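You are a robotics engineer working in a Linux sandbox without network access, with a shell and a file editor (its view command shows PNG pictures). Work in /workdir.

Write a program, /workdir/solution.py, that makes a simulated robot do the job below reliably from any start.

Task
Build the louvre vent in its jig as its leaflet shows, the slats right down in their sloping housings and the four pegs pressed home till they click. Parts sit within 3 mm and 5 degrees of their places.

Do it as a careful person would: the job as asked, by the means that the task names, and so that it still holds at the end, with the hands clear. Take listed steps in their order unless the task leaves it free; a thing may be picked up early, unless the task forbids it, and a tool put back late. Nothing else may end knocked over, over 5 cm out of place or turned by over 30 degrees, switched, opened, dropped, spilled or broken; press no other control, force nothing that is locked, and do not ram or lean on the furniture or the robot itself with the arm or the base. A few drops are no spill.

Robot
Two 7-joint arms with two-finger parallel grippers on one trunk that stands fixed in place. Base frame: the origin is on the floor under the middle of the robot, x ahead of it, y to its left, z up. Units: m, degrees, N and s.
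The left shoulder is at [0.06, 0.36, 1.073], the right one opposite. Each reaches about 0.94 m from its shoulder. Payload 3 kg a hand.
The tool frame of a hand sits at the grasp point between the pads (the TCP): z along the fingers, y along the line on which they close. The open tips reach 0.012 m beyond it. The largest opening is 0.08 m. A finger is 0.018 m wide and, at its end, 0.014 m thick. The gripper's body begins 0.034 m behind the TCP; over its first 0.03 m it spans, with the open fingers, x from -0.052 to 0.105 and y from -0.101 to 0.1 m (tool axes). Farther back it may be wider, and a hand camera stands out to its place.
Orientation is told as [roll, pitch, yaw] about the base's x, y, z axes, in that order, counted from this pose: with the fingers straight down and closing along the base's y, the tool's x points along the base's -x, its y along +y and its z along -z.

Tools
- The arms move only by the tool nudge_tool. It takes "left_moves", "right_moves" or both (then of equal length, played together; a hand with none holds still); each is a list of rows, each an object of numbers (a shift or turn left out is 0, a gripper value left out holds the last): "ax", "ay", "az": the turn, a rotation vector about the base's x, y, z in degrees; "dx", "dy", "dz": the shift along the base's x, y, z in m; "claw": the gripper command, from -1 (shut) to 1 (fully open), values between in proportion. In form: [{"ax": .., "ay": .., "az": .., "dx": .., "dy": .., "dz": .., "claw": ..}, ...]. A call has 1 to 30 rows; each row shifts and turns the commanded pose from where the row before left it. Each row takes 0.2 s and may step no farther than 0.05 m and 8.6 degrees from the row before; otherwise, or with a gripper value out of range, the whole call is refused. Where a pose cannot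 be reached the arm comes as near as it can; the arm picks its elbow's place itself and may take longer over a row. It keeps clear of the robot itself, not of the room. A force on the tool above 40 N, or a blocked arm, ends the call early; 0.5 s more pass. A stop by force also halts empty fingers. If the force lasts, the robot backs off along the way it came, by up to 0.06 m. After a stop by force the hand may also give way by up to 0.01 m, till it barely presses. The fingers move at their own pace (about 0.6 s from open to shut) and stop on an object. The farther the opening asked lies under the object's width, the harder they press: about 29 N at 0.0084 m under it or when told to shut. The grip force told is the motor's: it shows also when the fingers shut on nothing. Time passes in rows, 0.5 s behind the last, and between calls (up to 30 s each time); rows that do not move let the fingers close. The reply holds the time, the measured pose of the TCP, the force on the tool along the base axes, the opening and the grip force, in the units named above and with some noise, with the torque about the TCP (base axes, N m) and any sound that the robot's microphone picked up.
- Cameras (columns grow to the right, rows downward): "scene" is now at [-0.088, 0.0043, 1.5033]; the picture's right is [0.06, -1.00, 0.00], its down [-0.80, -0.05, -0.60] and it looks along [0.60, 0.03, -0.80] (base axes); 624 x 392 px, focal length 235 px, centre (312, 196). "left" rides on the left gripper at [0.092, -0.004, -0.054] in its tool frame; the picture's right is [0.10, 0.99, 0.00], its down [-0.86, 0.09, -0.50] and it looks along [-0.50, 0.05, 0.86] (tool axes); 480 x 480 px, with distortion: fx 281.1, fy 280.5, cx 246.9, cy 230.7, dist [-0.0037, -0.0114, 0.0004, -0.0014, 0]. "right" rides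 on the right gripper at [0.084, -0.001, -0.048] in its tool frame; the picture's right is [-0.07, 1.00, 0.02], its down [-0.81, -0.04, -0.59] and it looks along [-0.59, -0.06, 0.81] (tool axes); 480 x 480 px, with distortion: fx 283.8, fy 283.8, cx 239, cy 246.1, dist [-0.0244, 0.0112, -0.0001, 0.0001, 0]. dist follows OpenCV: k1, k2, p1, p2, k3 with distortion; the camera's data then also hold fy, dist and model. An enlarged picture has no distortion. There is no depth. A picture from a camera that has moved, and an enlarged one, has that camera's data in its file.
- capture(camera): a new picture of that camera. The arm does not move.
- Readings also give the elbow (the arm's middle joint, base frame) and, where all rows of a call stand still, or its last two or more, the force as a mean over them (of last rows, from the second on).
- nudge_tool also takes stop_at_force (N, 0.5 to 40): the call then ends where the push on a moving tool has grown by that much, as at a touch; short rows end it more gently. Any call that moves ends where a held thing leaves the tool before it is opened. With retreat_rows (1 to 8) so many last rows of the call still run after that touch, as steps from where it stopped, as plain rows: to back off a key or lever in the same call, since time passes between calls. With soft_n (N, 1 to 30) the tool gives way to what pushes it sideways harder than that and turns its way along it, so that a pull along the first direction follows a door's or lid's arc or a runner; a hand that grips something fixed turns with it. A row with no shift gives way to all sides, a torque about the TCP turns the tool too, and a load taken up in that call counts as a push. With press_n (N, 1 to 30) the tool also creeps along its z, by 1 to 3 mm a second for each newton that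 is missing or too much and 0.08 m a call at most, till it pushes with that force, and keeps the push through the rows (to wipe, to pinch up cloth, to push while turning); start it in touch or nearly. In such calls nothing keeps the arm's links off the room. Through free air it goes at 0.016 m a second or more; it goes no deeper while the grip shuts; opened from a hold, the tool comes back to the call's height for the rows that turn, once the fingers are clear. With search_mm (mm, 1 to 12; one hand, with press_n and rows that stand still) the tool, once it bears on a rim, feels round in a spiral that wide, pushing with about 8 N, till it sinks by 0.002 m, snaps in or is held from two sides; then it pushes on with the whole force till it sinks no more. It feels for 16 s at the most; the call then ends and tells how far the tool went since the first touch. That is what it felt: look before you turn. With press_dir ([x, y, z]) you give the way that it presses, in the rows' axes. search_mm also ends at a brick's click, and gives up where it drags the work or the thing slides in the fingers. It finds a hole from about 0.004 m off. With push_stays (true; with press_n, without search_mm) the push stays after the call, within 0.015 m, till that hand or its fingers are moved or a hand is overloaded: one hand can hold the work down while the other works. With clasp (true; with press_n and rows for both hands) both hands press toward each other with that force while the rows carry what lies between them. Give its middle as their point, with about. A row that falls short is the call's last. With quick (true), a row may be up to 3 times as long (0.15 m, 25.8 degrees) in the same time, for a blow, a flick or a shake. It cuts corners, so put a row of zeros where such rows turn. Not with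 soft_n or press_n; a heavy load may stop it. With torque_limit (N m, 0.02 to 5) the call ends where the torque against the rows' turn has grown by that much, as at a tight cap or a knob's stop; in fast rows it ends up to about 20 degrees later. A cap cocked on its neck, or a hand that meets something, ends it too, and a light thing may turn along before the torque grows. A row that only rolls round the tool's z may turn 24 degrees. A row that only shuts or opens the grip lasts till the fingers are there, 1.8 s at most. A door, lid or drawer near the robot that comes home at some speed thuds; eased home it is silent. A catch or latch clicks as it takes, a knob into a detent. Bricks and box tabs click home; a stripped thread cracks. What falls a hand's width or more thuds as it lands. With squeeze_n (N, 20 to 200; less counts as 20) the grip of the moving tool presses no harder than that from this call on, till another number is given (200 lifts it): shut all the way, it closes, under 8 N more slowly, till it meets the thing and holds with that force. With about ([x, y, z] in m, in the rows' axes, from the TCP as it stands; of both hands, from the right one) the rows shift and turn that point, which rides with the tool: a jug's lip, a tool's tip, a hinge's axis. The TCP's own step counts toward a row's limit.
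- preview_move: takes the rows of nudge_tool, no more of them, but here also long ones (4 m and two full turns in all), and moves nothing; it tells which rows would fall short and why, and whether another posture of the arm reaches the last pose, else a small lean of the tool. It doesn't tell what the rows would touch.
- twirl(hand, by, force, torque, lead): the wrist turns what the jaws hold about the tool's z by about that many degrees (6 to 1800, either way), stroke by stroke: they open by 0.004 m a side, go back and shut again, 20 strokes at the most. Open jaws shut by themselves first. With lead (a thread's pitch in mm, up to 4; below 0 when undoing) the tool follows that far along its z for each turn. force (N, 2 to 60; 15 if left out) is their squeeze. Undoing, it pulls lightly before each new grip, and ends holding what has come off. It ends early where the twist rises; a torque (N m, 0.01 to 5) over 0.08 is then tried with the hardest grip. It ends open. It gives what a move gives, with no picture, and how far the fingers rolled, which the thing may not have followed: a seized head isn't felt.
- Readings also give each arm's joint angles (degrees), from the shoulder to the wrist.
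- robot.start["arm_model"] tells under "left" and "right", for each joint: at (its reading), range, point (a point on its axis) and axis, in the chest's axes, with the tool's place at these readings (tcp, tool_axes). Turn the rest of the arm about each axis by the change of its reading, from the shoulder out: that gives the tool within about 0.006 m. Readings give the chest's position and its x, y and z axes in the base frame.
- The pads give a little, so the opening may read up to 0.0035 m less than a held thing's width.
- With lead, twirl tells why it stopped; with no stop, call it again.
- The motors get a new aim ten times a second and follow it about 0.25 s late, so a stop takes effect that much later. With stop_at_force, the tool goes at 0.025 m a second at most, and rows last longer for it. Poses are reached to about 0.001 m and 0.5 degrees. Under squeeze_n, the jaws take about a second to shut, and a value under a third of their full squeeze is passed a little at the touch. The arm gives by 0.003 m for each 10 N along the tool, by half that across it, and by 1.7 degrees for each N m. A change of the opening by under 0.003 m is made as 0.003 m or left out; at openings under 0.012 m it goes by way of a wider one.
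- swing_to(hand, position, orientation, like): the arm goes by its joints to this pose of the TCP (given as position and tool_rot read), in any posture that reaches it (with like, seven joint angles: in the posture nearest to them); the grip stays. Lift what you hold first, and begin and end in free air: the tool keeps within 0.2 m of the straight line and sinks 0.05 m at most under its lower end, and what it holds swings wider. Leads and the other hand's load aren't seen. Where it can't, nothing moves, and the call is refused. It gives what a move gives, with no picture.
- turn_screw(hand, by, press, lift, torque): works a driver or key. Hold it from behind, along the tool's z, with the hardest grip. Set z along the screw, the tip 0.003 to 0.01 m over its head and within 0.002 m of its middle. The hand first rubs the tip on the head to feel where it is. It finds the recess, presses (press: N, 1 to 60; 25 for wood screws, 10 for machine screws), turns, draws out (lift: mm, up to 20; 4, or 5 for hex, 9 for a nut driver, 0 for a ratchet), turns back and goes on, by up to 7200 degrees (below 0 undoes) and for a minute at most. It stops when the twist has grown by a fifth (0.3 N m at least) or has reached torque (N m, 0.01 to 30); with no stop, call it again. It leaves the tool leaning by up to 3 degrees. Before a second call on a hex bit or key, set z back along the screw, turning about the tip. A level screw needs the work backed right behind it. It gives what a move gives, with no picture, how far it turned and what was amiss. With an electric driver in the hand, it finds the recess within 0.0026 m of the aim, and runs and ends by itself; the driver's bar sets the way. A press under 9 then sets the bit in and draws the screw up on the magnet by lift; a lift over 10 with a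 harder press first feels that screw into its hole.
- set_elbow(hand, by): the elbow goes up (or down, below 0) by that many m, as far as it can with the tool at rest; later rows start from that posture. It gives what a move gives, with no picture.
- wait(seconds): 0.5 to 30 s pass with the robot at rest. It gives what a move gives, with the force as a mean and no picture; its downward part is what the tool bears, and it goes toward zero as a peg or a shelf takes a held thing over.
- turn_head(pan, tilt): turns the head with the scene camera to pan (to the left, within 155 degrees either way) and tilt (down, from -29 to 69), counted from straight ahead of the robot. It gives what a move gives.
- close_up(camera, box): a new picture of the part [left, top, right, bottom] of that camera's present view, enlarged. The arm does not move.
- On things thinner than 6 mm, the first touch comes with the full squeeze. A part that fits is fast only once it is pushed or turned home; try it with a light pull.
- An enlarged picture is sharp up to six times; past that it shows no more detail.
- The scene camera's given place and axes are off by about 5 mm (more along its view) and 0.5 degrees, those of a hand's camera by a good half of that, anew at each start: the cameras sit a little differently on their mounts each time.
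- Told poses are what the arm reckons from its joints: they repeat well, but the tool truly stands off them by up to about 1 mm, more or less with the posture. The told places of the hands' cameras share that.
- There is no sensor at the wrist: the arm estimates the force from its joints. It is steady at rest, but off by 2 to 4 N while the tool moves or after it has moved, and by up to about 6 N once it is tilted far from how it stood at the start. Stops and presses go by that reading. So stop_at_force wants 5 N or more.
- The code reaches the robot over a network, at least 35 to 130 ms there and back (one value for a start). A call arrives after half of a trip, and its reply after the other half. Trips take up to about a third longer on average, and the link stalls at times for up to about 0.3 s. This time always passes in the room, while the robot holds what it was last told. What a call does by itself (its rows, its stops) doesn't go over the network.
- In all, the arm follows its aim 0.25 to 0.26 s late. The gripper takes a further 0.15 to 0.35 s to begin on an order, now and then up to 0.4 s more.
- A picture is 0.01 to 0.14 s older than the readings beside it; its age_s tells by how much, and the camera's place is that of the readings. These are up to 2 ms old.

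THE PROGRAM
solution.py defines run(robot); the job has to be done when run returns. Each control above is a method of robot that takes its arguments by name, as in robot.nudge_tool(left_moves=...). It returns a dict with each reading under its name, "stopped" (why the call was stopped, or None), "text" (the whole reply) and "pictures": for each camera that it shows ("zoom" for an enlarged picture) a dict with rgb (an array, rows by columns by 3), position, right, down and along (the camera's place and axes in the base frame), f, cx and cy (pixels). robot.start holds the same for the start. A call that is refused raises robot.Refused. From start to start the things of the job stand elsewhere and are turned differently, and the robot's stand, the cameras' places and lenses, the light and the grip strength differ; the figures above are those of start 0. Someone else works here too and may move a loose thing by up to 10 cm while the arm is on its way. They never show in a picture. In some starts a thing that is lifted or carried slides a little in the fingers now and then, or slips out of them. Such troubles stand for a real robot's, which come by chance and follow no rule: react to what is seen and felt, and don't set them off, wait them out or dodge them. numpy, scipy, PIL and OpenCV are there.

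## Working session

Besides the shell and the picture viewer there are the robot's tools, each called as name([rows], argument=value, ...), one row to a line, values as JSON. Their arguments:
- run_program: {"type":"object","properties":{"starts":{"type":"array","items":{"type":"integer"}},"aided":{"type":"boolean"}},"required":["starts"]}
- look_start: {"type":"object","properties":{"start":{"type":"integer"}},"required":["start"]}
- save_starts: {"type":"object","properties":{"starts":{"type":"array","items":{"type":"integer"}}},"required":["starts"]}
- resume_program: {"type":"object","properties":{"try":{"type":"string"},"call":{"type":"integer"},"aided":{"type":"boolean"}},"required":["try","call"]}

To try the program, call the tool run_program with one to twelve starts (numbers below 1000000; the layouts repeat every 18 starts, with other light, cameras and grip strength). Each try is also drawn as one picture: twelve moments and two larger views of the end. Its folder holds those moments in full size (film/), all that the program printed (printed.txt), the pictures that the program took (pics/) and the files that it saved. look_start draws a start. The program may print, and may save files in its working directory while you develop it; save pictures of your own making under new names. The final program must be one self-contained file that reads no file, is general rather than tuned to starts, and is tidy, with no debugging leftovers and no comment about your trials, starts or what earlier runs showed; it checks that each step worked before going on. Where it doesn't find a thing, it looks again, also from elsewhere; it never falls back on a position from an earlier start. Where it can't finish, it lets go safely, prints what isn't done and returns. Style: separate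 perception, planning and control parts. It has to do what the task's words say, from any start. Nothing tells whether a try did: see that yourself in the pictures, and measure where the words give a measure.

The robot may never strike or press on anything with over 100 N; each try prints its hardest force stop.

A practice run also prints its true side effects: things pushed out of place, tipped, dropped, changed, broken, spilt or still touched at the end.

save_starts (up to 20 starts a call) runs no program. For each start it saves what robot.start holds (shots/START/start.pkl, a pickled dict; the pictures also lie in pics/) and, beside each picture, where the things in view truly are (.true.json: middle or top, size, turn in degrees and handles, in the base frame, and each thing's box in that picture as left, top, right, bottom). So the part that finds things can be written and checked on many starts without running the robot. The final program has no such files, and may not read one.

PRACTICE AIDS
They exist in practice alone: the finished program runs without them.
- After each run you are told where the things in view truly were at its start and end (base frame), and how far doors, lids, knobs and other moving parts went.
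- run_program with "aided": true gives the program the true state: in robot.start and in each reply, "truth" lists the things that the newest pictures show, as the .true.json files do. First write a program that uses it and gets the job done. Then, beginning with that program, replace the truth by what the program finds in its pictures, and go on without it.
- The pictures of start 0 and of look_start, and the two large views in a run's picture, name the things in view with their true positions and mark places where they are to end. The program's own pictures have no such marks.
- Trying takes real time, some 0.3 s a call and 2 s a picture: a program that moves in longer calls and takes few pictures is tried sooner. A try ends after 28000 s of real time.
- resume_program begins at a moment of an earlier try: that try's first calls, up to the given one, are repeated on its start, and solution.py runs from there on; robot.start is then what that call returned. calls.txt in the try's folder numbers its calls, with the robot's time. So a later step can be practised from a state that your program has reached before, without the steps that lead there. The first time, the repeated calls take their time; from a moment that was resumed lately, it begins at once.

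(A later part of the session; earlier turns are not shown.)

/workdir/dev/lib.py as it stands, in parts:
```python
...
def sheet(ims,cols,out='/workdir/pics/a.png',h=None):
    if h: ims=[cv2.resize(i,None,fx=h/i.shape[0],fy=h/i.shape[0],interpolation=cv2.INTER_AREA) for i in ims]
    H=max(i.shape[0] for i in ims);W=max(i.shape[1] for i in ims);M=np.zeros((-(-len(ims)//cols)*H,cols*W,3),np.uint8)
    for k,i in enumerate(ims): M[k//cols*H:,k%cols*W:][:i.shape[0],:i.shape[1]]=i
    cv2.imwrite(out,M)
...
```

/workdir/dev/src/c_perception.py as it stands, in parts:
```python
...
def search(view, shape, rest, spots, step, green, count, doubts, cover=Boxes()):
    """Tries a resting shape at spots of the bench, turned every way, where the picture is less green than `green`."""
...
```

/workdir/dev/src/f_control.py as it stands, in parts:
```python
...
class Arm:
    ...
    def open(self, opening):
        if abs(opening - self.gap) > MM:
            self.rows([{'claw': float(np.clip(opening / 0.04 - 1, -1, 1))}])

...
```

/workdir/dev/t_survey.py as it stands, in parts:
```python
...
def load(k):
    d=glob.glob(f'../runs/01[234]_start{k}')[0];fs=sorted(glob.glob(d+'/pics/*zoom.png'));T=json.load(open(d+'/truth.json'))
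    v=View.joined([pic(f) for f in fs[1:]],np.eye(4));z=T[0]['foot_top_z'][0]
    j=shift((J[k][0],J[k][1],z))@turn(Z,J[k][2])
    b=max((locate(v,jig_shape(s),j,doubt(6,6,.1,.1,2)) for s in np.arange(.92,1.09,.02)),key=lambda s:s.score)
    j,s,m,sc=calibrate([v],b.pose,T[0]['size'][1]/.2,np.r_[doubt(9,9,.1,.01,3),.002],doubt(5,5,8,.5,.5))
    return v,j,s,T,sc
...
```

run_program(starts=[7,11,5,10,12,14], aided=true)

```text
start 7: the program ran to its end; ended at 1553 s after 886 calls; force stops 0; side effects: none; picture: runs/029_start7/film.png
truly, at the start (base frame, m): left stile middle [0.453, 0.109, 0.735], turned 168.0 degrees; lapped rail middle [0.363, -0.067, 0.735], turned -32.0 degrees; right stile middle [0.341, 0.161, 0.735], turned 177.0 degrees; lapped rail middle [0.662, -0.083, 0.735], turned 178.0 degrees; cedar slat middle [0.816, 0.061, 0.739], turned -2.0 degrees; cedar slat middle [0.818, 0.123, 0.739], turned -4.0 degrees; cedar slat middle [0.819, 0.149, 0.739], turned -2.0 degrees; cedar slat middle [0.821, 0.193, 0.739], turned -2.0 degrees; oak peg middle [0.682, -0.037, 0.721], turned -107.0 degrees; oak peg middle [0.742, -0.032, 0.721], turned 89.0 degrees; oak peg middle [0.812, -0.075, 0.721], turned -91.0 degrees; oak peg middle [0.867, 0.016, 0.721], turned -54.0 degrees; louvre vent leaflet middle [0.61, 0.323, 0.85], turned -2.0 degrees; manifold leaflet middle [0.618, 0.546, 0.85], turned 178.0 degrees; brass bathroom bolt middle [0.925, -0.044, 0.737], turned -14.0 degrees
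truly, at the end (base frame, m): left stile middle [0.532, 0.107, 0.747], turned -2.0 degrees; lapped rail middle [0.6, 0.014, 0.747], turned -2.0 degrees; right stile middle [0.673, 0.102, 0.748], turned -2.0 degrees; lapped rail middle [0.606, 0.196, 0.747], turned 178.0 degrees; cedar slat middle [0.605, 0.155, 0.75], turned -2.0 degrees; cedar slat middle [0.602, 0.087, 0.75], turned -2.0 degrees; cedar slat middle [0.604, 0.121, 0.75], turned -2.0 degrees; cedar slat middle [0.6, 0.054, 0.75], turned -2.0 degrees; oak peg middle [0.67, 0.011, 0.757], turned -52.0 degrees; oak peg middle [0.536, 0.198, 0.757], turned -136.0 degrees; oak peg middle [0.677, 0.193, 0.757], turned -81.0 degrees; oak peg middle [0.867, 0.016, 0.721], turned -54.0 degrees
Setback: the rail did not come up freely.
Setback: there is no way to bring a part to the front left peg.
Setback: there is no way to bring a part to the front left peg.
Setback: the peg is not where it was seen.
Setback: the peg is not where it was seen.
Setback: the peg is not where it was seen.
Setback: the peg is not where it was seen.
Setback: the peg is not where it was seen.
Setback: the peg is not where it was seen.
Setback: there is no way to bring a part to the front left peg.
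Setback: the peg is not where it was seen.
Stopped: the front left peg could not be fitted.
Not done: front left peg.

start 11: the program ran to its end; ended at 941 s after 594 calls; force stops 0; side effects: none; picture: runs/029_start11/film.png
truly, at the start (base frame, m): left stile middle [0.426, 0.06, 0.73], turned 37.0 degrees; lapped rail middle [0.431, -0.082, 0.73], turned -6.0 degrees; right stile middle [0.324, 0.007, 0.73], turned 2.0 degrees; lapped rail middle [0.61, -0.052, 0.73], turned 16.0 degrees; cedar slat middle [0.808, 0.06, 0.733], turned -2.0 degrees; cedar slat middle [0.81, 0.101, 0.733], turned -2.0 degrees; cedar slat middle [0.811, 0.141, 0.733], turned -2.0 degrees; cedar slat middle [0.813, 0.182, 0.733], turned -2.0 degrees; oak peg middle [0.733, -0.07, 0.717], turned -162.0 degrees; oak peg middle [0.788, -0.081, 0.717], turned -178.0 degrees; oak peg middle [0.862, -0.107, 0.717], turned -102.0 degrees; oak peg middle [0.86, 0.031, 0.717], turned 89.0 degrees; louvre vent leaflet middle [0.565, 0.324, 0.838], turned -3.0 degrees; manifold leaflet middle [0.608, 0.542, 0.838], turned 175.0 degrees; brass bathroom bolt middle [0.94, -0.043, 0.734], turned -2.0 degrees
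truly, at the end (base frame, m): left stile middle [0.53, 0.102, 0.742], turned -2.0 degrees; lapped rail middle [0.592, 0.015, 0.741], turned -2.0 degrees; right stile middle [0.66, 0.097, 0.742], turned -2.0 degrees; lapped rail middle [0.598, 0.184, 0.741], turned -2.0 degrees; cedar slat middle [0.594, 0.052, 0.744], turned 178.0 degrees; cedar slat middle [0.594, 0.084, 0.744], turned -2.0 degrees; cedar slat middle [0.596, 0.115, 0.744], turned -2.0 degrees; cedar slat middle [0.596, 0.146, 0.744], turned -2.0 degrees; oak peg middle [0.663, 0.181, 0.75], turned -82.0 degrees; oak peg middle [0.532, 0.186, 0.75], turned -140.0 degrees; oak peg middle [0.657, 0.013, 0.75], turned -72.0 degrees; oak peg middle [0.527, 0.018, 0.75], turned 1.0 degrees
The louvre vent is built.

start 5: the program ran to its end; ended at 1674 s after 850 calls; force stops 0; side effects: none; picture: runs/029_start5/film.png
truly, at the start (base frame, m): left stile middle [0.393, 0.102, 0.746], turned 9.0 degrees; lapped rail middle [0.504, -0.048, 0.746], turned 21.0 degrees; right stile middle [0.323, 0.043, 0.746], turned -165.0 degrees; lapped rail middle [0.669, -0.044, 0.747], turned -52.0 degrees; cedar slat middle [0.778, 0.117, 0.75], turned 7.0 degrees; cedar slat middle [0.773, 0.161, 0.75], turned 7.0 degrees; cedar slat middle [0.767, 0.204, 0.75], turned 7.0 degrees; cedar slat middle [0.761, 0.247, 0.75], turned 7.0 degrees; oak peg middle [0.756, -0.029, 0.732], turned 160.0 degrees; oak peg middle [0.835, -0.009, 0.732], turned 166.0 degrees; oak peg middle [0.849, 0.029, 0.732], turned 4.0 degrees; oak peg middle [0.882, 0.14, 0.732], turned -98.0 degrees; louvre vent leaflet middle [0.541, 0.344, 0.861], turned 8.0 degrees; manifold leaflet middle [0.503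, 0.562, 0.861], turned -173.0 degrees
truly, at the end (base frame, m): left stile middle [0.491, 0.116, 0.759], turned 7.0 degrees; lapped rail middle [0.572, 0.036, 0.759], turned 7.0 degrees; right stile middle [0.63, 0.134, 0.759], turned 7.0 degrees; lapped rail middle [0.55, 0.214, 0.759], turned 7.0 degrees; cedar slat middle [0.555, 0.175, 0.761], turned 7.0 degrees; cedar slat middle [0.558, 0.141, 0.761], turned 7.0 degrees; cedar slat middle [0.563, 0.108, 0.761], turned 7.0 degrees; cedar slat middle [0.568, 0.075, 0.761], turned 7.0 degrees; oak peg middle [0.618, 0.223, 0.768], turned -70.0 degrees; oak peg middle [0.48, 0.205, 0.768], turned -179.0 degrees; oak peg middle [0.831, 0.019, 0.732], turned 29.0 degrees; oak peg middle [0.641, 0.045, 0.768], turned -63.0 degrees; louvre vent leaflet middle [0.541, 0.344, 0.861], turned 8.0 degrees
Setback: the left stile did not come up freely.
Setback: the rail can't be made out in the fingers.
Setback: the peg did not come up freely.
Setback: the fingers did not get the peg.
Setback: there is no way to bring a part to the front left peg.
Setback: there is no way to bring a part to the front left peg.
Setback: there is no way to bring a part to the front left peg.
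Setback: there is no way to bring a part to the front left peg.
Setback: there is no way to bring a part to the front left peg.
Stopped: the front left peg could not be fitted.
Not done: front left peg.

start 10: the program ran to its end; ended at 943 s after 642 calls; force stops 0; side effects: none; picture: runs/029_start10/film.png
truly, at the start (base frame, m): left stile middle [0.461, 0.021, 0.746], turned -44.0 degrees; lapped rail middle [0.42, -0.187, 0.746], turned 176.0 degrees; right stile middle [0.367, 0.013, 0.746], turned 146.0 degrees; lapped rail middle [0.688, -0.153, 0.746], turned -128.0 degrees; cedar slat middle [0.749, -0.25, 0.75], turned -37.0 degrees; cedar slat middle [0.772, -0.215, 0.75], turned -36.0 degrees; cedar slat middle [0.8, -0.182, 0.75], turned -37.0 degrees; cedar slat middle [0.825, -0.148, 0.75], turned -37.0 degrees; oak peg middle [0.55, -0.272, 0.732], turned 97.0 degrees; oak peg middle [0.6, -0.334, 0.732], turned -142.0 degrees; oak peg middle [0.693, -0.405, 0.732], turned -167.0 degrees; oak peg middle [0.766, -0.302, 0.732], turned -150.0 degrees; louvre vent leaflet middle [0.727, 0.081, 0.85], turned -37.0 degrees; brass bathroom bolt middle [0.801, -0.407, 0.749], turned -37.0 degrees; brass thumbturn middle [0.871, -0.302, 0.747], turned 18.0 degrees; silver tubular latch middle [0.871, -0.464, 0.749], turned -37.0 degrees
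truly, at the end (base frame, m): left stile middle [0.542, -0.054, 0.758], turned -37.0 degrees; lapped rail middle [0.648, -0.024, 0.758], turned 143.0 degrees; right stile middle [0.651, -0.135, 0.758], turned -37.0 degrees; lapped rail middle [0.545, -0.164, 0.758], turned -37.0 degrees; cedar slat middle [0.625, -0.056, 0.761], turned -37.0 degrees; cedar slat middle [0.606, -0.082, 0.761], turned -37.0 degrees; cedar slat middle [0.587, -0.108, 0.761], turned 143.0 degrees; cedar slat middle [0.568, -0.133, 0.761], turned -37.0 degrees; oak peg middle [0.703, -0.065, 0.767], turned -55.0 degrees; oak peg middle [0.599, -0.204, 0.767], turned -48.0 degrees; oak peg middle [0.594, 0.016, 0.767], turned -175.0 degrees; oak peg middle [0.49, -0.124, 0.767], turned 125.0 degrees
Setback: the right arm was stopped on its way: stopped (right hand): the held thing left the tool; the commanded pose is now the measured one.
The louvre vent is built.

start 12: the program ran to its end; ended at 604 s after 340 calls; force stops 0; side effects: none; picture: runs/029_start12/film.png
truly, at the start (base frame, m): left stile middle [0.494, 0.265, 0.739], turned -176.0 degrees; lapped rail middle [0.363, 0.169, 0.739], turned -79.0 degrees; right stile middle [0.417, 0.238, 0.739], turned 16.0 degrees; lapped rail middle [0.599, 0.1, 0.739], turned 22.0 degrees; cedar slat middle [0.825, 0.226, 0.738], turned 0.0 degrees; cedar slat middle [0.821, 0.291, 0.743], turned 4.0 degrees; cedar slat middle [0.825, 0.336, 0.743], turned 3.0 degrees; cedar slat middle [0.823, 0.381, 0.743], turned 3.0 degrees; oak peg middle [0.882, 0.087, 0.724], turned -34.0 degrees; oak peg middle [0.736, 0.098, 0.724], turned 150.0 degrees; oak peg middle [0.862, 0.151, 0.724], turned -81.0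 degrees; oak peg middle [0.896, 0.183, 0.746], turned 3.0 degrees; louvre vent leaflet middle [0.613, 0.494, 0.854], turned 4.0 degrees; manifold leaflet middle [0.588, 0.713, 0.854], turned -177.0 degrees
truly, at the end (base frame, m): left stile middle [0.542, 0.269, 0.752], turned 3.0 degrees; lapped rail middle [0.363, 0.169, 0.739], turned -79.0 degrees; right stile middle [0.685, 0.277, 0.752], turned 3.0 degrees; lapped rail middle [0.599, 0.1, 0.739], turned 22.0 degrees; cedar slat middle [0.615, 0.255, 0.754], turned 3.0 degrees; cedar slat middle [0.611, 0.324, 0.754], turned 3.0 degrees; cedar slat middle [0.612, 0.29, 0.754], turned 3.0 degrees; cedar slat middle [0.742, 0.307, 0.723], turned -86.0 degrees; oak peg middle [0.882, 0.087, 0.724], turned -34.0 degrees; oak peg middle [0.736, 0.098, 0.724], turned 150.0 degrees; oak peg middle [0.862, 0.151, 0.724], turned -81.0 degrees; oak peg middle [0.896, 0.183, 0.746], turned 3.0 degrees
Setback: the fingers met something on their way to the left stile.
Setback: the left arm was stopped on its way: stopped (left hand): the held thing left the tool; the commanded pose is now the measured one.
Setback: there is no way to bring a part to the slat 1.
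Setback: there is no way to bring a part to the slat 1.
Setback: there is no way to bring a part to the slat 1.
Stopped: the slat 1 could not be fitted.
Not done: slat 1, back rail, front rail, back right peg, back left peg, front right peg, front left peg.

start 14: the program ran to its end; ended at 610 s after 465 calls; force stops 0; side effects: none; picture: runs/029_start14/film.png
truly, at the start (base frame, m): left stile middle [0.318, 0.177, 0.731], turned 12.0 degrees; lapped rail middle [0.476, -0.06, 0.731], turned -23.0 degrees; right stile middle [0.467, 0.102, 0.731], turned 172.0 degrees; lapped rail middle [0.702, -0.007, 0.731], turned -95.0 degrees; cedar slat middle [0.801, 0.084, 0.734], turned -6.0 degrees; cedar slat middle [0.803, 0.127, 0.734], turned -4.0 degrees; cedar slat middle [0.81, 0.152, 0.734], turned -3.0 degrees; cedar slat middle [0.807, 0.196, 0.734], turned -3.0 degrees; oak peg middle [0.622, -0.044, 0.716], turned -11.0 degrees; oak peg middle [0.792, -0.043, 0.716], turned 167.0 degrees; oak peg middle [0.747, -0.064, 0.716], turned 167.0 degrees; oak peg middle [0.855, -0.038, 0.716], turned -161.0 degrees; louvre vent leaflet middle [0.623, 0.327, 0.838], turned -4.0 degrees; brass bathroom bolt middle [0.935, -0.035, 0.732], turned -3.0 degrees; manifold leaflet middle [0.617, 0.554, 0.838], turned 177.0 degrees; silver tubular latch middle [1.025, -0.044, 0.733], turned -3.0 degrees
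truly, at the end (base frame, m): left stile middle [0.523, 0.117, 0.743], turned -3.0 degrees; lapped rail middle [0.476, -0.06, 0.731], turned -23.0 degrees; right stile middle [0.667, 0.109, 0.745], turned -3.0 degrees; lapped rail middle [0.702, -0.007, 0.731], turned -95.0 degrees; cedar slat middle [0.594, 0.163, 0.749], turned -4.0 degrees; cedar slat middle [0.597, 0.091, 0.755], turned -11.0 degrees; cedar slat middle [0.592, 0.129, 0.749], turned -4.0 degrees; cedar slat middle [0.807, 0.196, 0.734], turned -3.0 degrees; oak peg middle [0.622, -0.044, 0.716], turned -11.0 degrees; oak peg middle [0.792, -0.043, 0.716], turned 167.0 degrees; oak peg middle [0.747, -0.064, 0.716], turned 167.0 degrees; oak peg middle [0.855, -0.038, 0.716], turned -161.0 degrees
Setback: the slat 2 still stands 16.8 mm proud.
Setback: the slat 2 still stands 29.8 mm proud.
Setback: the slat 2 still stands 28.9 mm proud.
Setback: the slat 2 still stands 28.0 mm proud.
Setback: the slat 2 still stands 16.3 mm proud.
Setback: the slat 2 still stands 12.6 mm proud.
Setback: the slat 2 still stands 12.2 mm proud.
Setback: the slat 2 still stands 11.9 mm proud.
Setback: the slat 2 still stands 14.5 mm proud.
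Stopped: the slat 2 could not be fitted.
Not done: slat 2, slat 1, back rail, front rail, back right peg, back left peg, front right peg, front left peg.
```

```bash
cd /workdir && W=200 dev/L 14 | sed -n '8,90p'
```

```text
 #61 sight [87 87 87] [94] drift [0.2 0.3 0.5] at [0.1 -1.1 48.8 -0.1 0.1 0] F [1 -1 0]
 #65 sight [89 89 89] [92] drift [0.1 0.3 0.5] at [-1.8 0.5 13.7 0.4 0.2 0] F [0 -2 0]
 #69 sight [88 88] [89] drift [0.1 0.4 0.5] at [0.3 0.3 0.5 0 -0.4 0] F [0 -2 1]
 #76 inspect left stile [84 86] out 0.25 [0.4 0.5 0.2 0 -0.2 0]
 #84 inspect left stile [83 88] out 0.16 [0.5 0.5 0.1 0 -0.3 0]
left stile felt 0.3 seen 0.2
#84 PLAN 0s left right stile [-0.13 -0.02] -> right stile cost 0.97 grip [0 12 14] w22 s0 tilts [12 12] rise 0
 #94 take 0.94 [-0.9 -0.5 -1.1 0.1 -0.1 -0.1] gap 22
 #99 sight [94 94 94] [85] drift [0.1 -0.1 0.3] at [-0.3 -0.3 50.3 -0.1 0.3 0] F [0 3 0]
 #103 sight [93 93 93] [73] drift [0.1 -0.3 0] at [1.2 -0.5 14.6 -0.1 -0.2 0] F [-1 1 -1]
 #107 sight [96 96] [68] drift [0.1 -0.2 0.3] at [0.1 -0.2 0 0 -0.2 -0.1] F [2 1 -1]
 #114 inspect right stile [83 88] out 0.23 [0.3 -0.2 0.2 0 0.2 -0.1]
 #122 inspect right stile [84 88] out 0.19 [0.3 -0.2 0.2 0 0.1 -0.1]
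right stile felt 0.6 seen 0.2
#122 PLAN 2s left slat [0.21 -0.02] -> slat 4 cost 0.95 grip [1 0 17] w8 s0 tilts [12 41] rise 8
 #131 take 0.62 [0.2 0.3 -0.2 0 0.3 0] gap 7.6
 #135 sight [70 80 81] [84] drift [0.3 0 0.1] at [0.1 0.3 62 0.1 -0.1 0.3] F [3 -1 -1]
 #139 level slid [0.1 -0.1 0.5 0 0.2 0] gap 7.6
 #142 sight [86 86] [86] slid [-0.5 0 -0.3 0 0.1 -0.1] drift [0.1 0.4 0] at [-0.7 -1.1 41.5 0.2 0.1 0.2] F [2 1 0]
 #146 sight [55 85] [67] slid [-0.6 0 -0.3 0 7.5 0.1] drift [0.1 0.4 0.2] at [2 -0.1 22.6 0.2 -7.2 -0.4] F [3 1 -2]
 #151 level slid [0.3 0 0.8 0 -0.1 0] gap 7.6
 #154 sight [90 90] [80] slid [-0.5 0 -0.9 0 0.1 0] drift [0.2 0.5 0.1] at [-0.4 -0.3 41.5 0 -0.2 0] F [-1 2 0]
 #158 sight [58 87] [69] slid [-0.5 0 0.1 0 8.1 0.1] drift [0.4 0.8 0.2] at [2.6 0.2 21.9 -0.1 -8.1 -0.1] F [2 1 -2]
 #163 level slid [0.6 0 1.2 0.1 0.1 -0.1] gap 7.6
 #166 sight [90 89] [90] slid [-0.4 -0.1 -0.7 -0.1 0.1 -0.1] drift [0 0.5 0] at [-1.1 -1.9 41.5 0.3 -0.2 0] F [-2 0 -1]
 #170 sight [87 87] [84] drift [0 0.3 0.1] at [-0.1 -0.2 22.6 0 -0.1 -0.1] F [1 0 -2]
 #179 inspect slat 4 [76 90] out 0.9 [-0.1 -0.1 -0.5 0.1 -0.3 -0.1]
 #187 inspect slat 4 [75 89] out 1.56 [-0.2 -0.1 -0.8 0.2 -0.6 0]
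slat 4 felt 0.3 seen 1.6
#187 PLAN 1s left slat [0.22 0.05] -> slat 3 cost 3.5 grip [-22 0 17] w8 s0 tilts [12 41] rise 23
 #198 take 0.68 [0.3 0.5 0.4 0 0 0.1] gap 7.6
 #202 sight [78 85 82] [87] drift [0.1 0.6 0] at [-0.1 0.7 46.2 -0.1 0.1 0] F [1 2 -3]
 #206 level slid [0.2 0.2 1.1 0 0 0.2] gap 7.6
 #209 sight [80 80] [88] slid [0.2 0 -0.7 0 -0.1 0] drift [0.2 0.8 0.1] at [-0.4 -1.8 25.5 -0.1 0.1 -0.1] F [0 1 0]
 #213 sight [81 81] [81] drift [0.2 0.7 0.3] at [0.9 -0.2 6.8 0.5 -0.2 -0.3] F [0 1 -2]
 #222 inspect slat 3 [82 89] out 1.13 [-0.3 0.7 0.8 -1.9 0.1 -0.2]
 #230 inspect slat 3 [81 89] out 0.85 [-0.3 0.7 0.7 -2 0 -0.1]
slat 3 felt -0.2 seen 0.9
#230 PLAN 1s left slat [0.21 0.03] -> slat 2 cost 0.66 grip [11 0 16] w8 s0 tilts [0 40] rise 8
 #240 take 0.74 [0 0.2 -0.4 0 0.2 0.1] gap 7.6
 #244 sight [85 82 87] [75] drift [0.1 0.4 0.1] at [0.3 0.2 61.3 -0.1 0.3 0.1] F [2 1 -2]
 #248 level slid [0 -0.1 0.5 0 0.1 0] gap 7.6
 #251 sight [81 84] [74] drift [0.2 0.5 0.1] at [0 -1.6 40.5 0.1 -0.3 0.1] F [2 0 -2]
 #255 sight [39 85] [53] slid [-0.2 -0.1 0 0 7.2 -0.2] drift [0.2 0.6 0.5] at [-2.8 -0.7 24.4 -0.1 7.7 0.4] F [1 2 1]
 #260 level slid [0 0.2 -0.2 0.1 -0.1 0.3] gap 7.6
 #263 sight [82 80] [70] drift [0.4 0.4 -0.1] at [0.2 -1.5 41.2 0 0.3 0.1] F [2 2 -2]
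   #265 nudge_tool row 9 (left hand): F changed by as much as was asked; the c []
 #267 sight [40 82] [68] slid [-1 -0.1 -0.5 0 6.8 -0.2] drift [0 0.4 -0.1] at [-2.4 -0.3 26.7 0.2 6.7 0.4] F [1 1 -1]
 #272 level slid [0.3 0.1 1 0 -0.1 0.3] gap 7.6
 #275 sight [81 81] [78] slid [0 0 -1.3 0 0 -0.1] drift [0.2 0.2 0] at [0.1 -1.5 42.1 -0.1 0.1 0] F [0 2 -2]
 #279 sight [44 0] [65] drift [1 0.2 0.2] at [0.7 -0.7 25.7 -0.1 0.2 0.7] F [-1 0 4]
   #280 nudge_tool row 9 (left hand): F changed by as much as was asked; the c []
 #288 inspect slat 2 [59 66] out 1.49 [0.3 -0.3 0.5 0.8 0.8 0]
   #290 nudge_tool row 4 (left hand): F changed by as much as was asked; the c []
 #297 inspect slat 2 [45 62] out 2.85 [0.3 0.4 2 -0.8 0.7 0.2]
slat 2 felt 16.8 seen 2.8
#297 SETBACK the slat 2 still stands 16.8 mm proud
#305 take_in 6s missing {}
 #308 inspect slat 2 [39 70] out 21.47 [-0.8 -0.6 16.3 0 -4.2 0.6]
 #318 inspect slat 2 [43 67] out 29.85 [-1.1 0.7 25.5 -0.3 -3.5 0.2]
slat 2 felt 16.5 seen 29.8
#318 SETBACK the slat 2 still stands 29.8 mm proud
#326 take_in 0s missing {}
 #329 inspect slat 2 [45 69] out 29.74 [-0.9 -0.2 27 0 -2.2 1]
 #339 inspect slat 2 [41 67] out 28.92 [-1.1 0.6 25.2 -0.6 -3 0]
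slat 2 felt 14.2 seen 28.9
#339 SETBACK the slat 2 still stands 28.9 mm proud
#347 take_in 0s missing {}
 #350 inspect slat 2 [46 71] out 16.33 [-0.7 0.3 10.7 -2.2 -4.5 0.3]
 #360 inspect slat 2 [40 67] out 28 [-0.8 0 24 -0.4 -3.2 1.2]
slat 2 felt 13.7 seen 28
#360 SETBACK the slat 2 still stands 28 mm proud
#368 take_in 0s missing {}
 #371 inspect slat 2 [38 72] out 4.39 [0.6 0.3 2.4 -0.5 1.6 0.2]
   #373 nudge_tool row 3 (left hand): F changed by as much as was asked; the c []
 #380 inspect slat 2 [35 68] out 16.3 [-0.8 0.4 10.3 -0.8 -4.8 0.3]
slat 2 felt 14.1 seen 16.3
#380 SETBACK the slat 2 still stands 16.3 mm proud
#388 take_in 0s missing {}
 #391 inspect slat 2 [40 72] out 14.36 [-0.7 0.5 9.5 -2.1 -3.9 0.4]
 #401 inspect slat 2 [34 71] out 3.3 [0.4 1 1.9 -1.9 1 0.3]
slat 2 felt 12.6 seen 3.3
#401 SETBACK the slat 2 still stands 12.6 mm proud
```

```bash
cd /workdir && dev/T 14 slat 0 470; dev/T 14 stile 0 470
```

```text
#1 slat 209 -17 23 y-2 t0 & slat 209 25 23 y0 t0 & slat 209 94 23 y0 t0 & slat 214 51 23 y0 t0; #131 slat 209 -17 93 y-2 t0; #132 slat 103 -6 110 y0 t20; #133 slat 0 4 90 y0 t40; #136 slat 0 13 81 y0 t40; #137 slat 0 12 75 y0 t40; #138 slat 0 19 69 y0 t40; #139 slat 0 14 74 y0 t40; #140 slat 1 19 75 y0 t40; #143 slat 0 21 72 y0 t40; #144 slat -1 29 61 y4 t40; #145 slat -1 30 60 y4 t40; #147 slat -2 12 81 y4 t40; #148 slat 0 14 81 y0 t40; #152 slat 0 19 74 y0 t40; #153 slat 0 18 74 y0 t40; #155 slat 0 21 73 y0 t40; #156 slat -2 30 61 y5 t41; #157 slat -2 31 59 y5 t41; #159 slat -1 13 80 y5 t41; #160 slat 0 14 82 y0 t40; #161 slat 0 14 74 y0 t41; #163 slat 0 14 73 y0 t40; #164 slat 1 20 75 y0 t40; #167 slat 1 21 72 y0 t41; #168 slat 0 30 60 y0 t40; #171 slat 0 45 43 y0 t40; #172 slat 0 45 42 y0 t40; #174 slat 0 50 35 y0 t40; #197 slat 214 51 23 y0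 t1; #198 slat 214 51 93 y0 t1; #199 slat 105 12 111 y1 t21; #200 slat 0 -27 88 y0 t41; #203 slat 0 -18 81 y0 t41; #204 slat 0 -18 75 y0 t40; #205 slat 0 -13 69 y0 t41; #206 slat 0 -18 74 y0 t41; #207 slat 0 -12 75 y0 t41; #210 slat 0 -11 72 y0 t41; #211 slat 0 -1 59 y0 t40; #214 slat 1 2 54 y0 t40; #217 slat 1 17 35 y0 t40; #239 slat 209 26 23 y0 t1; #240 slat 209 26 93 y0 t1; #241 slat 104 -17 109 y0 t21; #242 slat 1 -60 90 y0 t41; #243 slat 0 -60 89 y0 t41; #245 slat 2 -53 82 y0 t41; #246 slat 1 -52 75 y0 t40; #247 slat 0 -46 69 y1 t41; #248 slat 1 -52 74 y1 t41; #249 slat 1 -46 75 y1 t40; #252 slat 0 -45 73 y0 t40; #253 slat 0 50 36 y0 t40 & slat 1 17 36 y0 t40 & slat 3 -37 62 y-3 t41; #254 slat 3 -36 62 y-3 t41; #256 slat 1 16 35 y0 t40 & slat 2 -54 82 y-3 t41; #257 slat 1 -52 82 y1 t40; #258 slat 0 -52 76 y0 t40; #259 slat 1 -46 69 y0 t40; #260 slat 0 -51 74 y0 t40; #261 slat 0 -47 75 y0 t40; #262 slat 0 -46 75 y0 t40; #264 slat 0 -45 72 y0 t40; #265 slat 3 -38 63 y-3 t41; #266 slat 3 -38 63 y-3 t40; #268 slat 0 49 35 y0 t40 & slat 3 -54 82 y-3 t40; #269 slat 1 -53 81 y0 t40; #271 slat 1 -47 69 y0 t40; #272 slat 1 -52 74 y0 t40; #273 slat 0 -47 76 y0 t40; #276 slat 2 -44 71 y0 t40; #277 slat 1 16 36 y0 t40 & slat 2 -38 63 y-2 t40; #280 slat 0 50 37 y0 t40 & slat 1 16 37 y0 t40 & slat 4 -27 50 y-11 t44; #281 slat 0 49 37 y0 t40; #283 slat 0 16 37 y0 t40 & slat 3 -27 49 y-11 t45; #290 slat 3 -25 48 y-10 t43; #292 slat 4 -24 47 y-10 t43; #293 slat 0 17 37 y0 t40 & slat 4 -24 47 y-9 t43; #294 slat 0 17 38 y0 t40 & slat 0 50 38 y0 t40; #314 slat 4 -23 47 y-9 t43; #315 slat 4 -23 47 y-9 t42; #333 slat 0 16 38 y0 t40; #334 slat 4 -23 46 y-9 t42; #335 slat 5 -23 46 y-8 t42; #336 slat 4 -23 46 y-8 t42; #354 slat 0 50 38 y0 t41; #356 slat 0 16 38 y0 t41; #373 slat -1 50 38 y0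 t41; #375 slat 5 -22 46 y-8 t42; #376 slat 5 -22 45 y-8 t42; #395 slat -1 16 38 y0 t41; #417 slat 5 -22 45 y-7 t42; #418 slat -1 16 39 y0 t41 & slat -1 50 39 y0 t41; #459 slat 5 -21 45 y-7 t42
#1 stile -125 -17 21 y175 t0 & stile -277 49 21 y15 t0; #57 stile -277 49 21 y16 t0; #58 stile -277 48 91 y16 t0; #59 stile -68 -1 81 y0 t0; #60 stile -68 0 81 y0 t0; #62 stile -69 0 57 y0 t0; #63 stile -70 0 46 y0 t0; #66 stile -69 0 45 y0 t0; #67 stile -68 0 33 y0 t0; #94 stile -125 -16 91 y174 t0; #95 stile -125 -16 111 y174 t0; #96 stile 70 0 103 y0 t0; #97 stile 69 0 83 y0 t0; #100 stile 71 0 56 y0 t0; #101 stile 71 0 48 y0 t0; #102 stile 71 0 47 y0 t0; #104 stile 71 1 45 y0 t0; #105 stile 70 0 33 y0 t0; #106 stile 69 0 33 y0 t0; #144 stile -69 0 33 y0 t4; #145 stile -70 0 33 y0 t4; #156 stile -70 0 34 y0 t5; #157 stile -70 0 34 y0 t6; #159 stile 69 1 33 y0 t0; #171 stile -69 0 33 y0 t1; #172 stile -69 0 33 y0 t2; #214 stile 70 1 33 y0 t1; #215 stile 70 1 33 y0 t0; #253 stile 71 0 33 y0 t5; #254 stile 71 0 34 y0 t5; #277 stile 70 0 33 y0 t2; #280 stile 72 0 34 y0 t9; #283 stile 71 0 34 y0 t7; #290 stile -69 0 33 y0 t0 & stile 72 0 34 y0 t8; #293 stile 72 0 34 y0 t10; #313 stile 72 0 34 y0 t11; #314 stile 73 0 34 y0 t11; #334 stile 73 0 35 y0 t12; #354 stile 73 0 35 y0 t13; #375 stile 73 0 35 y0 t14; #397 stile 74 0 35 y0 t15; #398 stile 73 0 35 y0 t15; #460 stile -69 0 33 y0 t3 & stile 74 0 35 y0 t16
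```

```bash
cd /workdir && head -8 runs/029_start14/log.txt | cut -c1-200; python3 - <<'E'
import json,pickle,glob,numpy as np
d='runs/029_start14'
s=pickle.load(open(sorted(glob.glob(d+'/s*.pkl'))[0],'rb'));J=np.linalg.inv(s['jig']);print(s['scale'])
for l in open(d+'/truth.jsonl'):
    n,t=json.loads(l)
    if n in (142,143,155,167,210,251,252,263,264,275,276):
        print(n,[ (x['name'][:7],((J@[*x['centre'],1])[:3]*1000).round(1).tolist(),x['yaw'],x.get('tilt')) for x in t if ('slat' in x['name'] and x['centre'][2]>.77) or 'stile' in x['name']])
    if n==142: print([x for x in t if 'slat' in x['name']][0],[x for x in t if 'stile' in x['name']][0])
E
```

```text
calibrate 6 [592.8, 112.6, 710.0, -0.0, -0.0, -3.1] 1.01 mount [-3.5, 4.4, 7.7, -0.2, -0.1, -0.2] 0.84
calibrate 6 [592.9, 113.0, 710.6, -0.0, -0.0, -3.1] 1.01 mount [-2.0, 1.3, 1.5, -0.0, -0.1, -0.2] 0.76
calibrate 1 [592.8, 112.6, 710.0, -0.0, -0.0, -3.1] 1.01 mount [0.8, -2.4, 5.6, 0.1, -0.1, -0.1] 0.79
#49 take_in 16s missing {'peg': 1}
#49 PLAN 0s right left stile [-0.28, 0.05] -> left stile cost 0.59 grip [-0.0, -0.0, 12.0] w22 s0 tilts [0, 0] rise 0
 #58 take 0.88 [0.8, 0.1, -0.4, -0.0, 0.1, -0.0] gap 22.0
 #61 sight [87, 87, 87] [94] drift [0.2, 0.3, 0.5] at [0.1, -1.1, 48.8, -0.1, 0.1, -0.0] F [1.0, -1.0, -0.0]
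 #65 sight [89, 89, 89] [92] drift [0.1, 0.3, 0.5] at [-1.8, 0.5, 13.7, 0.4, 0.2, -0.0] F [0.0, -2.0, 0.0]
1.0061697361200297
142 [('left st', [-69.0, 0.7, 33.0], -3.0, 0), ('right s', [70.3, 0.2, 33.0], -3.0, 0), ('cedar s', [1.1, 19.5, 75.0], -3.0, 40)]
{'name': 'cedar slat', 'centre': [0.595, 0.132, 0.785], 'size': [0.139, 0.008, 0.037], 'yaw': -3.0, 'tilt': 40, 'foot_top_z': [0.768, 0.802]} {'name': 'left stile', 'centre': [0.524, 0.117, 0.743], 'size': [0.022, 0.201, 0.04], 'yaw': -3.0, 'tilt': 0, 'foot_top_z': [0.723, 0.763]}
143 [('left st', [-69.0, 0.7, 33.0], -3.0, 0), ('right s', [70.3, 0.2, 33.0], -3.0, 0), ('cedar s', [0.0, 21.4, 72.0], -3.0, 40)]
155 [('left st', [-69.0, 0.7, 33.0], -3.0, 0), ('right s', [70.3, 0.2, 33.0], -3.0, 0), ('cedar s', [0.0, 21.4, 73.0], -3.0, 40)]
167 [('left st', [-69.0, 0.7, 33.0], -3.0, 0), ('right s', [69.2, 1.1, 33.0], -3.0, 0), ('cedar s', [1.0, 21.5, 72.0], -3.0, 41)]
210 [('left st', [-69.0, 0.7, 33.0], -3.0, 0), ('right s', [69.2, 1.1, 33.0], -3.0, 0), ('cedar s', [0.8, -11.6, 72.0], -3.0, 41)]
251 [('left st', [-69.0, 0.7, 33.0], -3.0, 0), ('right s', [70.2, 1.2, 33.0], -3.0, 0), ('cedar s', [1.7, -46.6, 75.0], -2.0, 40)]
252 [('left st', [-69.0, 0.7, 33.0], -3.0, 0), ('right s', [70.2, 1.2, 33.0], -3.0, 0), ('cedar s', [0.6, -45.6, 73.0], -3.0, 40)]
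263 [('left st', [-69.0, 0.7, 33.0], -3.0, 0), ('right s', [70.3, 0.2, 33.0], -3.0, 0), ('cedar s', [0.7, -46.6, 75.0], -3.0, 40)]
264 [('left st', [-69.0, 0.7, 33.0], -3.0, 0), ('right s', [70.3, 0.2, 33.0], -3.0, 0), ('cedar s', [0.6, -45.6, 72.0], -3.0, 40)]
275 [('left st', [-69.0, 0.7, 33.0], -3.0, 0), ('right s', [70.3, 0.2, 33.0], -3.0, 0), ('cedar s', [0.8, -47.6, 75.0], -3.0, 40)]
276 [('left st', [-69.0, 0.7, 33.0], -3.0, 0), ('right s', [70.3, 0.2, 33.0], -3.0, 0), ('cedar s', [2.6, -44.5, 71.0], -3.0, 40)]
```

```bash
cd /workdir && dev/R <<'E'
r='029_start14'
sheet([V(r,n) for n in (142,146,251,255,279,297)],3)
E
```

```text
(no output)
```

View /workdir/pics/a.png

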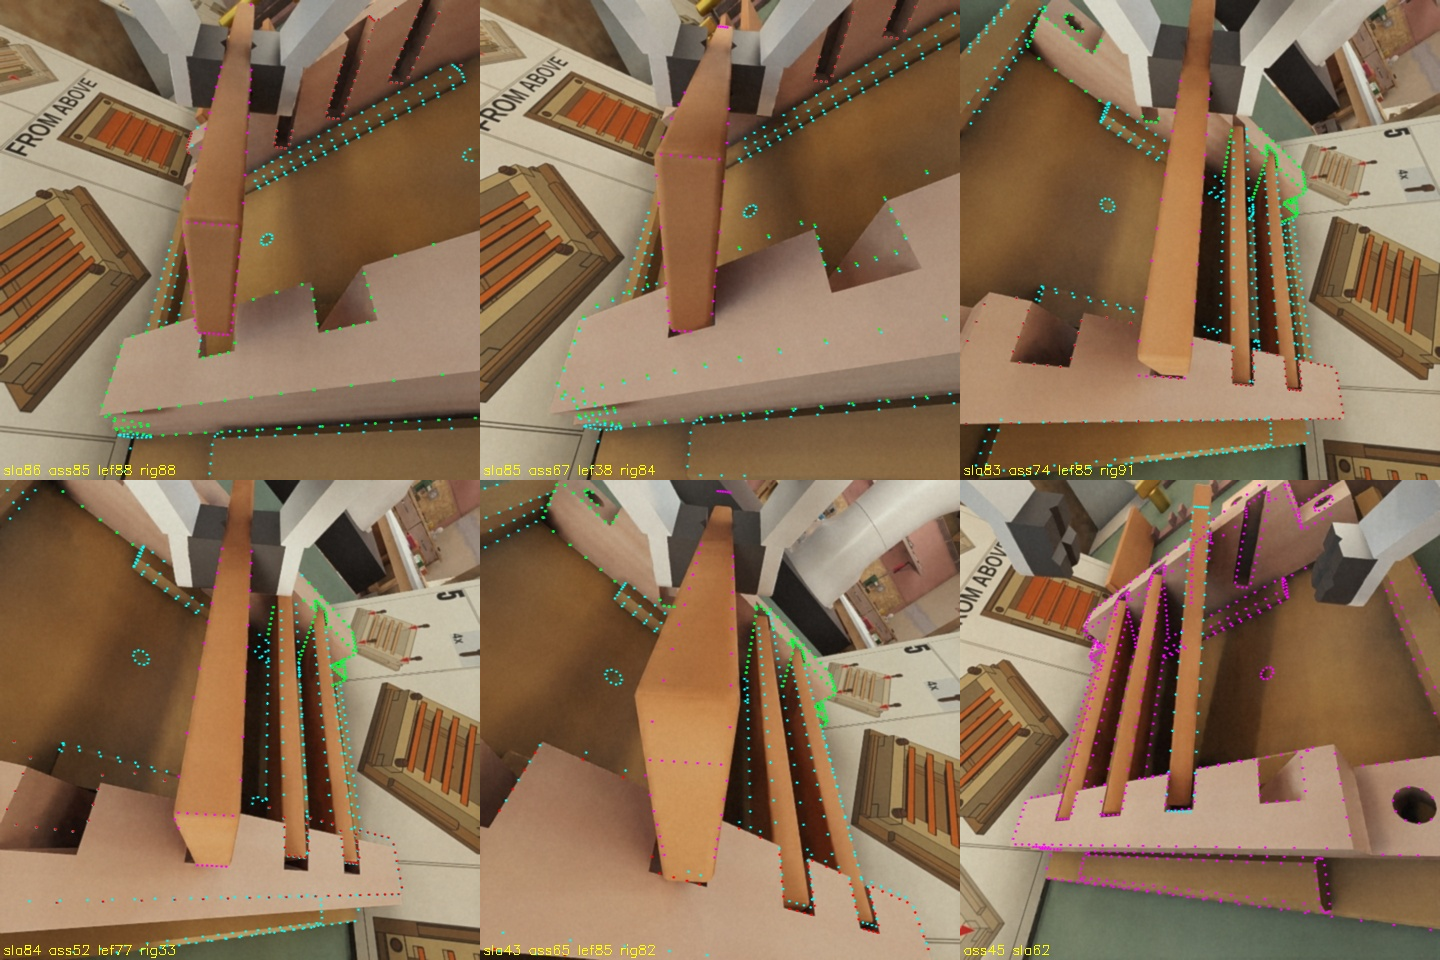

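```bash
cd /workdir && python3 - <<'E'
import glob,re
for d in sorted(glob.glob('runs/02[2-9]*/log.txt')):
    o=[];cur=None
    for l in open(d):
        if 'PLAN' in l:
            cur=[0] if re.search(r'-> slat',l) else None
            if cur: o.append(cur)
        if ' level ' in l and cur: cur[0]+=1
    if o: print(d.split('/')[1],[c[0] for c in o],end='; ')
E
echo; W=190 dev/L 12 'PLAN|SETBACK|take|heard'; dev/T 12 slat 255 340
```

```text
022_start3 [1, 1, 0, 1, 1]; 022_start4 [1, 1, 1, 1]; 022_start6 [1, 1, 1, 1]; 024_start0 [0, 0, 0, 0, 0, 0, 0]; 024_start7 [1, 1, 1, 1]; 024_start8 [1, 0, 1, 1, 1]; 025_start0 [1, 1, 2, 1]; 025_start1 [1, 1, 1, 1, 1]; 025_start11 [1, 1, 1, 1]; 025_start2 [1, 1, 1, 1]; 025_start5 [1, 1, 1, 1]; 025_start7 [1, 1, 1, 1, 1, 2]; 025_start9 [1, 1, 4, 1]; 029_start10 [1, 1, 1, 1]; 029_start11 [1, 1, 1, 1]; 029_start12 [1, 1, 1, 0]; 029_start14 [3, 1, 3]; 029_start5 [1, 1, 1, 1]; 029_start7 [1, 1, 3, 2]; 
/workdir/runs/029_start12
#45 take_in 10s missing {}
#45 PLAN 0s left right stile [-0.2 -0.02] -> right stile cost 0.69 grip [0 -11 13] w22 s0 tilts [0 0] rise 0
 #54 take 0.91 [0 -0.5 -0.3 0 0 0] gap 22.7
#80 PLAN 0s left left stile [-0.12 0] -> left stile cost 3.16 grip [0 0 24] w22 s7 tilts [0 0] rise 0
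 #87 take 0.9 [-0.2 0.1 0.3 0.2 0 0] gap 37.8
#87 SETBACK the fingers met something on their way to the left stile
#93 take_in 7s missing {}
#93 PLAN 0s left left stile [-0.16 -0.08] -> left stile cost 0.75 grip [0 0 13] w22 s0 tilts [0 0] rise 0
 #103 take 0.91 [-0.6 0.5 -0.2 0.2 0 0] gap 22.7
#129 PLAN 2s left slat [0.21 0.01] -> slat 4 cost 0.51 grip [0 0 16] w8 s0 tilts [0 40] rise 3
 #138 take 0.65 [1.2 1.2 -0.3 0 0 0.1] gap 7.6
#170 PLAN 2s left slat [0.21 0.05] -> slat 3 cost 1.02 grip [0 0 16] w8 s0 tilts [0 40] rise 19
 #179 take 0.71 [-0.2 0.9 0 0 -0.1 0] gap 7.6
#211 PLAN 1s left slat [0.2 -0.06] -> slat 2 cost 1.99 grip [-35 0 18] w8 s0 tilts [12 42] rise 13
 #220 take 0.82 [6.6 2 -4.9 -0.1 -0.2 0] gap 7.6
#252 PLAN 1s left slat [0.21 0.1] -> slat 1 cost 6.05 grip [-35 0 23] w8 s12 tilts [12 41] rise 24
 #262 take 0.58 [0.9 1.3 -0.3 -0.2 -0.1 0] gap 7.3
   #263 ['heard: thud']
#263 SETBACK the left arm was stopped on its way: stopped (left hand): the held thing left the tool; the commanded pose is now the measured one
#268 take_in 2s missing {'slat': 1}
#272 take_in 2s missing {'slat': 1 'peg': 2}
#275 take_in 2s missing {'peg': 2}
#278 take_in 4s missing {'peg': 1}
#278 SETBACK there is no way to bring a part to the slat 1
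#283 take_in 8s missing {'slat': 1}
#286 take_in 2s missing {'slat': 1 'peg': 2}
#289 take_in 3s missing {'slat': 1 'peg': 2}
#292 take_in 4s missing {'slat': 1 'peg': 3}
#295 take_in 5s missing {'peg': 3}
#298 take_in 4s missing {'peg': 2}
#298 SETBACK there is no way to bring a part to the slat 1
#303 take_in 8s missing {'slat': 1}
#306 take_in 2s missing {'slat': 1 'peg': 1}
#309 take_in 3s missing {'slat': 1 'peg': 1}
#312 take_in 4s missing {'slat': 1 'peg': 2}
#315 take_in 5s missing {'slat': 1 'peg': 2}
#318 take_in 2s missing {'slat': 1 'peg': 2}
#321 take_in 2s missing {'slat': 1 'peg': 2}
#324 take_in 2s missing {'slat': 1 'peg': 3}
#327 take_in 3s missing {'slat': 1 'peg': 3}
#330 take_in 4s missing {'slat': 1 'peg': 3}
#333 take_in 5s missing {'slat': 1 'peg': 3}
#336 take_in 2s missing {'slat': 1 'peg': 3}
#339 take_in 3s missing {'slat': 1 'peg': 3}
#339 SETBACK there is no way to bring a part to the slat 1
#261 slat 214 95 24 y0 t8; #262 slat 214 100 94 y0 t11; #263 slat 129 27 4 y-89 t90
```

```bash
cd /workdir && W=190 dev/L 5 'PLAN|SETBACK|take|heard' | tail -42; dev/T 5 peg 500 900
```

```text
#719 SETBACK the fingers did not get the peg
#727 take_in 4s missing {}
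#731 take_in 0s missing {}
#731 SETBACK there is no way to bring a part to the front left peg
#738 take_in 4s missing {}
#741 take_in 0s missing {}
#741 SETBACK there is no way to bring a part to the front left peg
#748 take_in 4s missing {'peg': 1}
#751 take_in 1s missing {'peg': 1}
#754 take_in 1s missing {'peg': 1}
#757 take_in 2s missing {}
#760 take_in 1s missing {'peg': 1}
#763 take_in 1s missing {'peg': 1}
#766 take_in 1s missing {'peg': 1}
#769 take_in 2s missing {'peg': 1}
#772 take_in 3s missing {'peg': 1}
#775 take_in 1s missing {'peg': 1}
#778 take_in 1s missing {'peg': 1}
#778 SETBACK there is no way to bring a part to the front left peg
#785 take_in 4s missing {'peg': 1}
#788 take_in 1s missing {'peg': 1}
#791 take_in 1s missing {'peg': 1}
#794 take_in 2s missing {}
#797 take_in 1s missing {'peg': 1}
#800 take_in 1s missing {'peg': 1}
#803 take_in 1s missing {'peg': 1}
#806 take_in 2s missing {'peg': 1}
#809 take_in 3s missing {'peg': 1}
#812 take_in 1s missing {'peg': 1}
#815 take_in 1s missing {'peg': 1}
#815 SETBACK there is no way to bring a part to the front left peg
#822 take_in 3s missing {'peg': 1}
#825 take_in 1s missing {'peg': 1}
#828 take_in 1s missing {'peg': 1}
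#831 take_in 2s missing {'peg': 1}
#834 take_in 3s missing {'peg': 1}
#837 take_in 1s missing {'peg': 1}
#840 take_in 1s missing {'peg': 1}
#843 take_in 1s missing {'peg': 1}
#846 take_in 1s missing {'peg': 1}
#849 take_in 2s missing {}
#849 SETBACK there is no way to bring a part to the front left peg
#500 peg 139 -40 114 y-51 t75; #501 peg 69 88 103 y-77 t0; #504 peg 71 89 93 y-77 t0; #505 peg 70 89 83 y-77 t0; #508 peg 70 89 81 y-77 t0; #509 peg 71 89 67 y-77 t0; #512 peg 70 88 66 y-77 t1; #513 peg 70 88 65 y-77 t1; #522 peg 70 88 56 y-77 t3; #523 peg 71 90 49 y-77 t3; #524 peg 72 91 41 y-77 t7; #525 peg 70 89 41 y-77 t1; #536 peg 250 -172 6 y109 t87; #537 peg 250 -172 76 y109 t87; #540 peg 237 -170 63 y-89 t116; #541 peg 227 -175 59 y-120 t130; #543 peg 201 -180 60 y-150 t106; #544 peg 161 -171 76 y-161 t88; #545 peg 161 -171 76 y-161 t89; #547 peg 161 -169 68 y-123 t84; #548 peg 161 -169 15 y-126 t84; #549 peg 161 -169 5 y-125 t84; #550 peg 157 -169 5 y-170 t84; #567 peg 157 -169 5 y-170 t85; #568 peg 157 -169 75 y-170 t85; #569 peg 37 -36 133 y-153 t35; #570 peg -69 89 103 y-186 t0; #573 peg -69 91 89 y-186 t0; #574 peg -69 91 80 y-186 t0; #577 peg -69 91 78 y-186 t1 & peg 70 90 41 y-77 t1; #578 peg -69 90 63 y-186 t0; #581 peg -69 91 58 y-186 t0; #590 peg -69 90 55 y-186 t1; #591 peg -68 89 45 y-186 t1; #592 peg -68 89 40 y-186 t1 & peg 70 90 41 y-77 t0; #593 peg -69 90 41 y-186 t0; #604 peg 318 -26 5 y-175 t85; #605 peg 318 -26 75 y-175 t85; #606 peg 194 -100 101 y152 t102; #607 peg 26 -163 79 y-18 t95; #610 peg 28 -164 68 y-18 t94; #611 peg 28 -165 17 y-20 t94; #612 peg 29 -165 10 y-21 t94; #613 peg 30 -162 5 y20 t84; #627 peg 29 -162 5 y16 t85; #628 peg 29 -163 76 y16 t85; #629 peg 60 -127 109 y-43 t60; #630 peg 69 -89 103 y-70 t1; #633 peg 68 -89 91 y-70 t1; #634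 peg 68 -89 80 y-70 t1; #635 peg 68 -89 80 y-70 t0; #637 peg 68 -89 79 y-70 t0; #638 peg 67 -90 64 y-70 t0; #641 peg 68 -89 59 y-70 t0; #651 peg 69 -89 56 y-70 t3; #652 peg 70 -88 55 y-70 t4; #653 peg 71 -88 54 y-70 t6; #654 peg 70 90 41 y-76 t1 & peg 71 -88 41 y-70 t4; #655 peg 68 -89 41 y-70 t0 & peg 69 89 41 y-77 t0; #666 peg 263 -136 5 y-75 t85; #679 peg 253 -136 5 y-81 t85; #692 peg 235 -135 5 y-107 t85; #705 peg 225 -135 5 y-115 t85; #718 peg 246 -138 6 y-128 t90; #719 peg 253 -140 5 y21 t85
```

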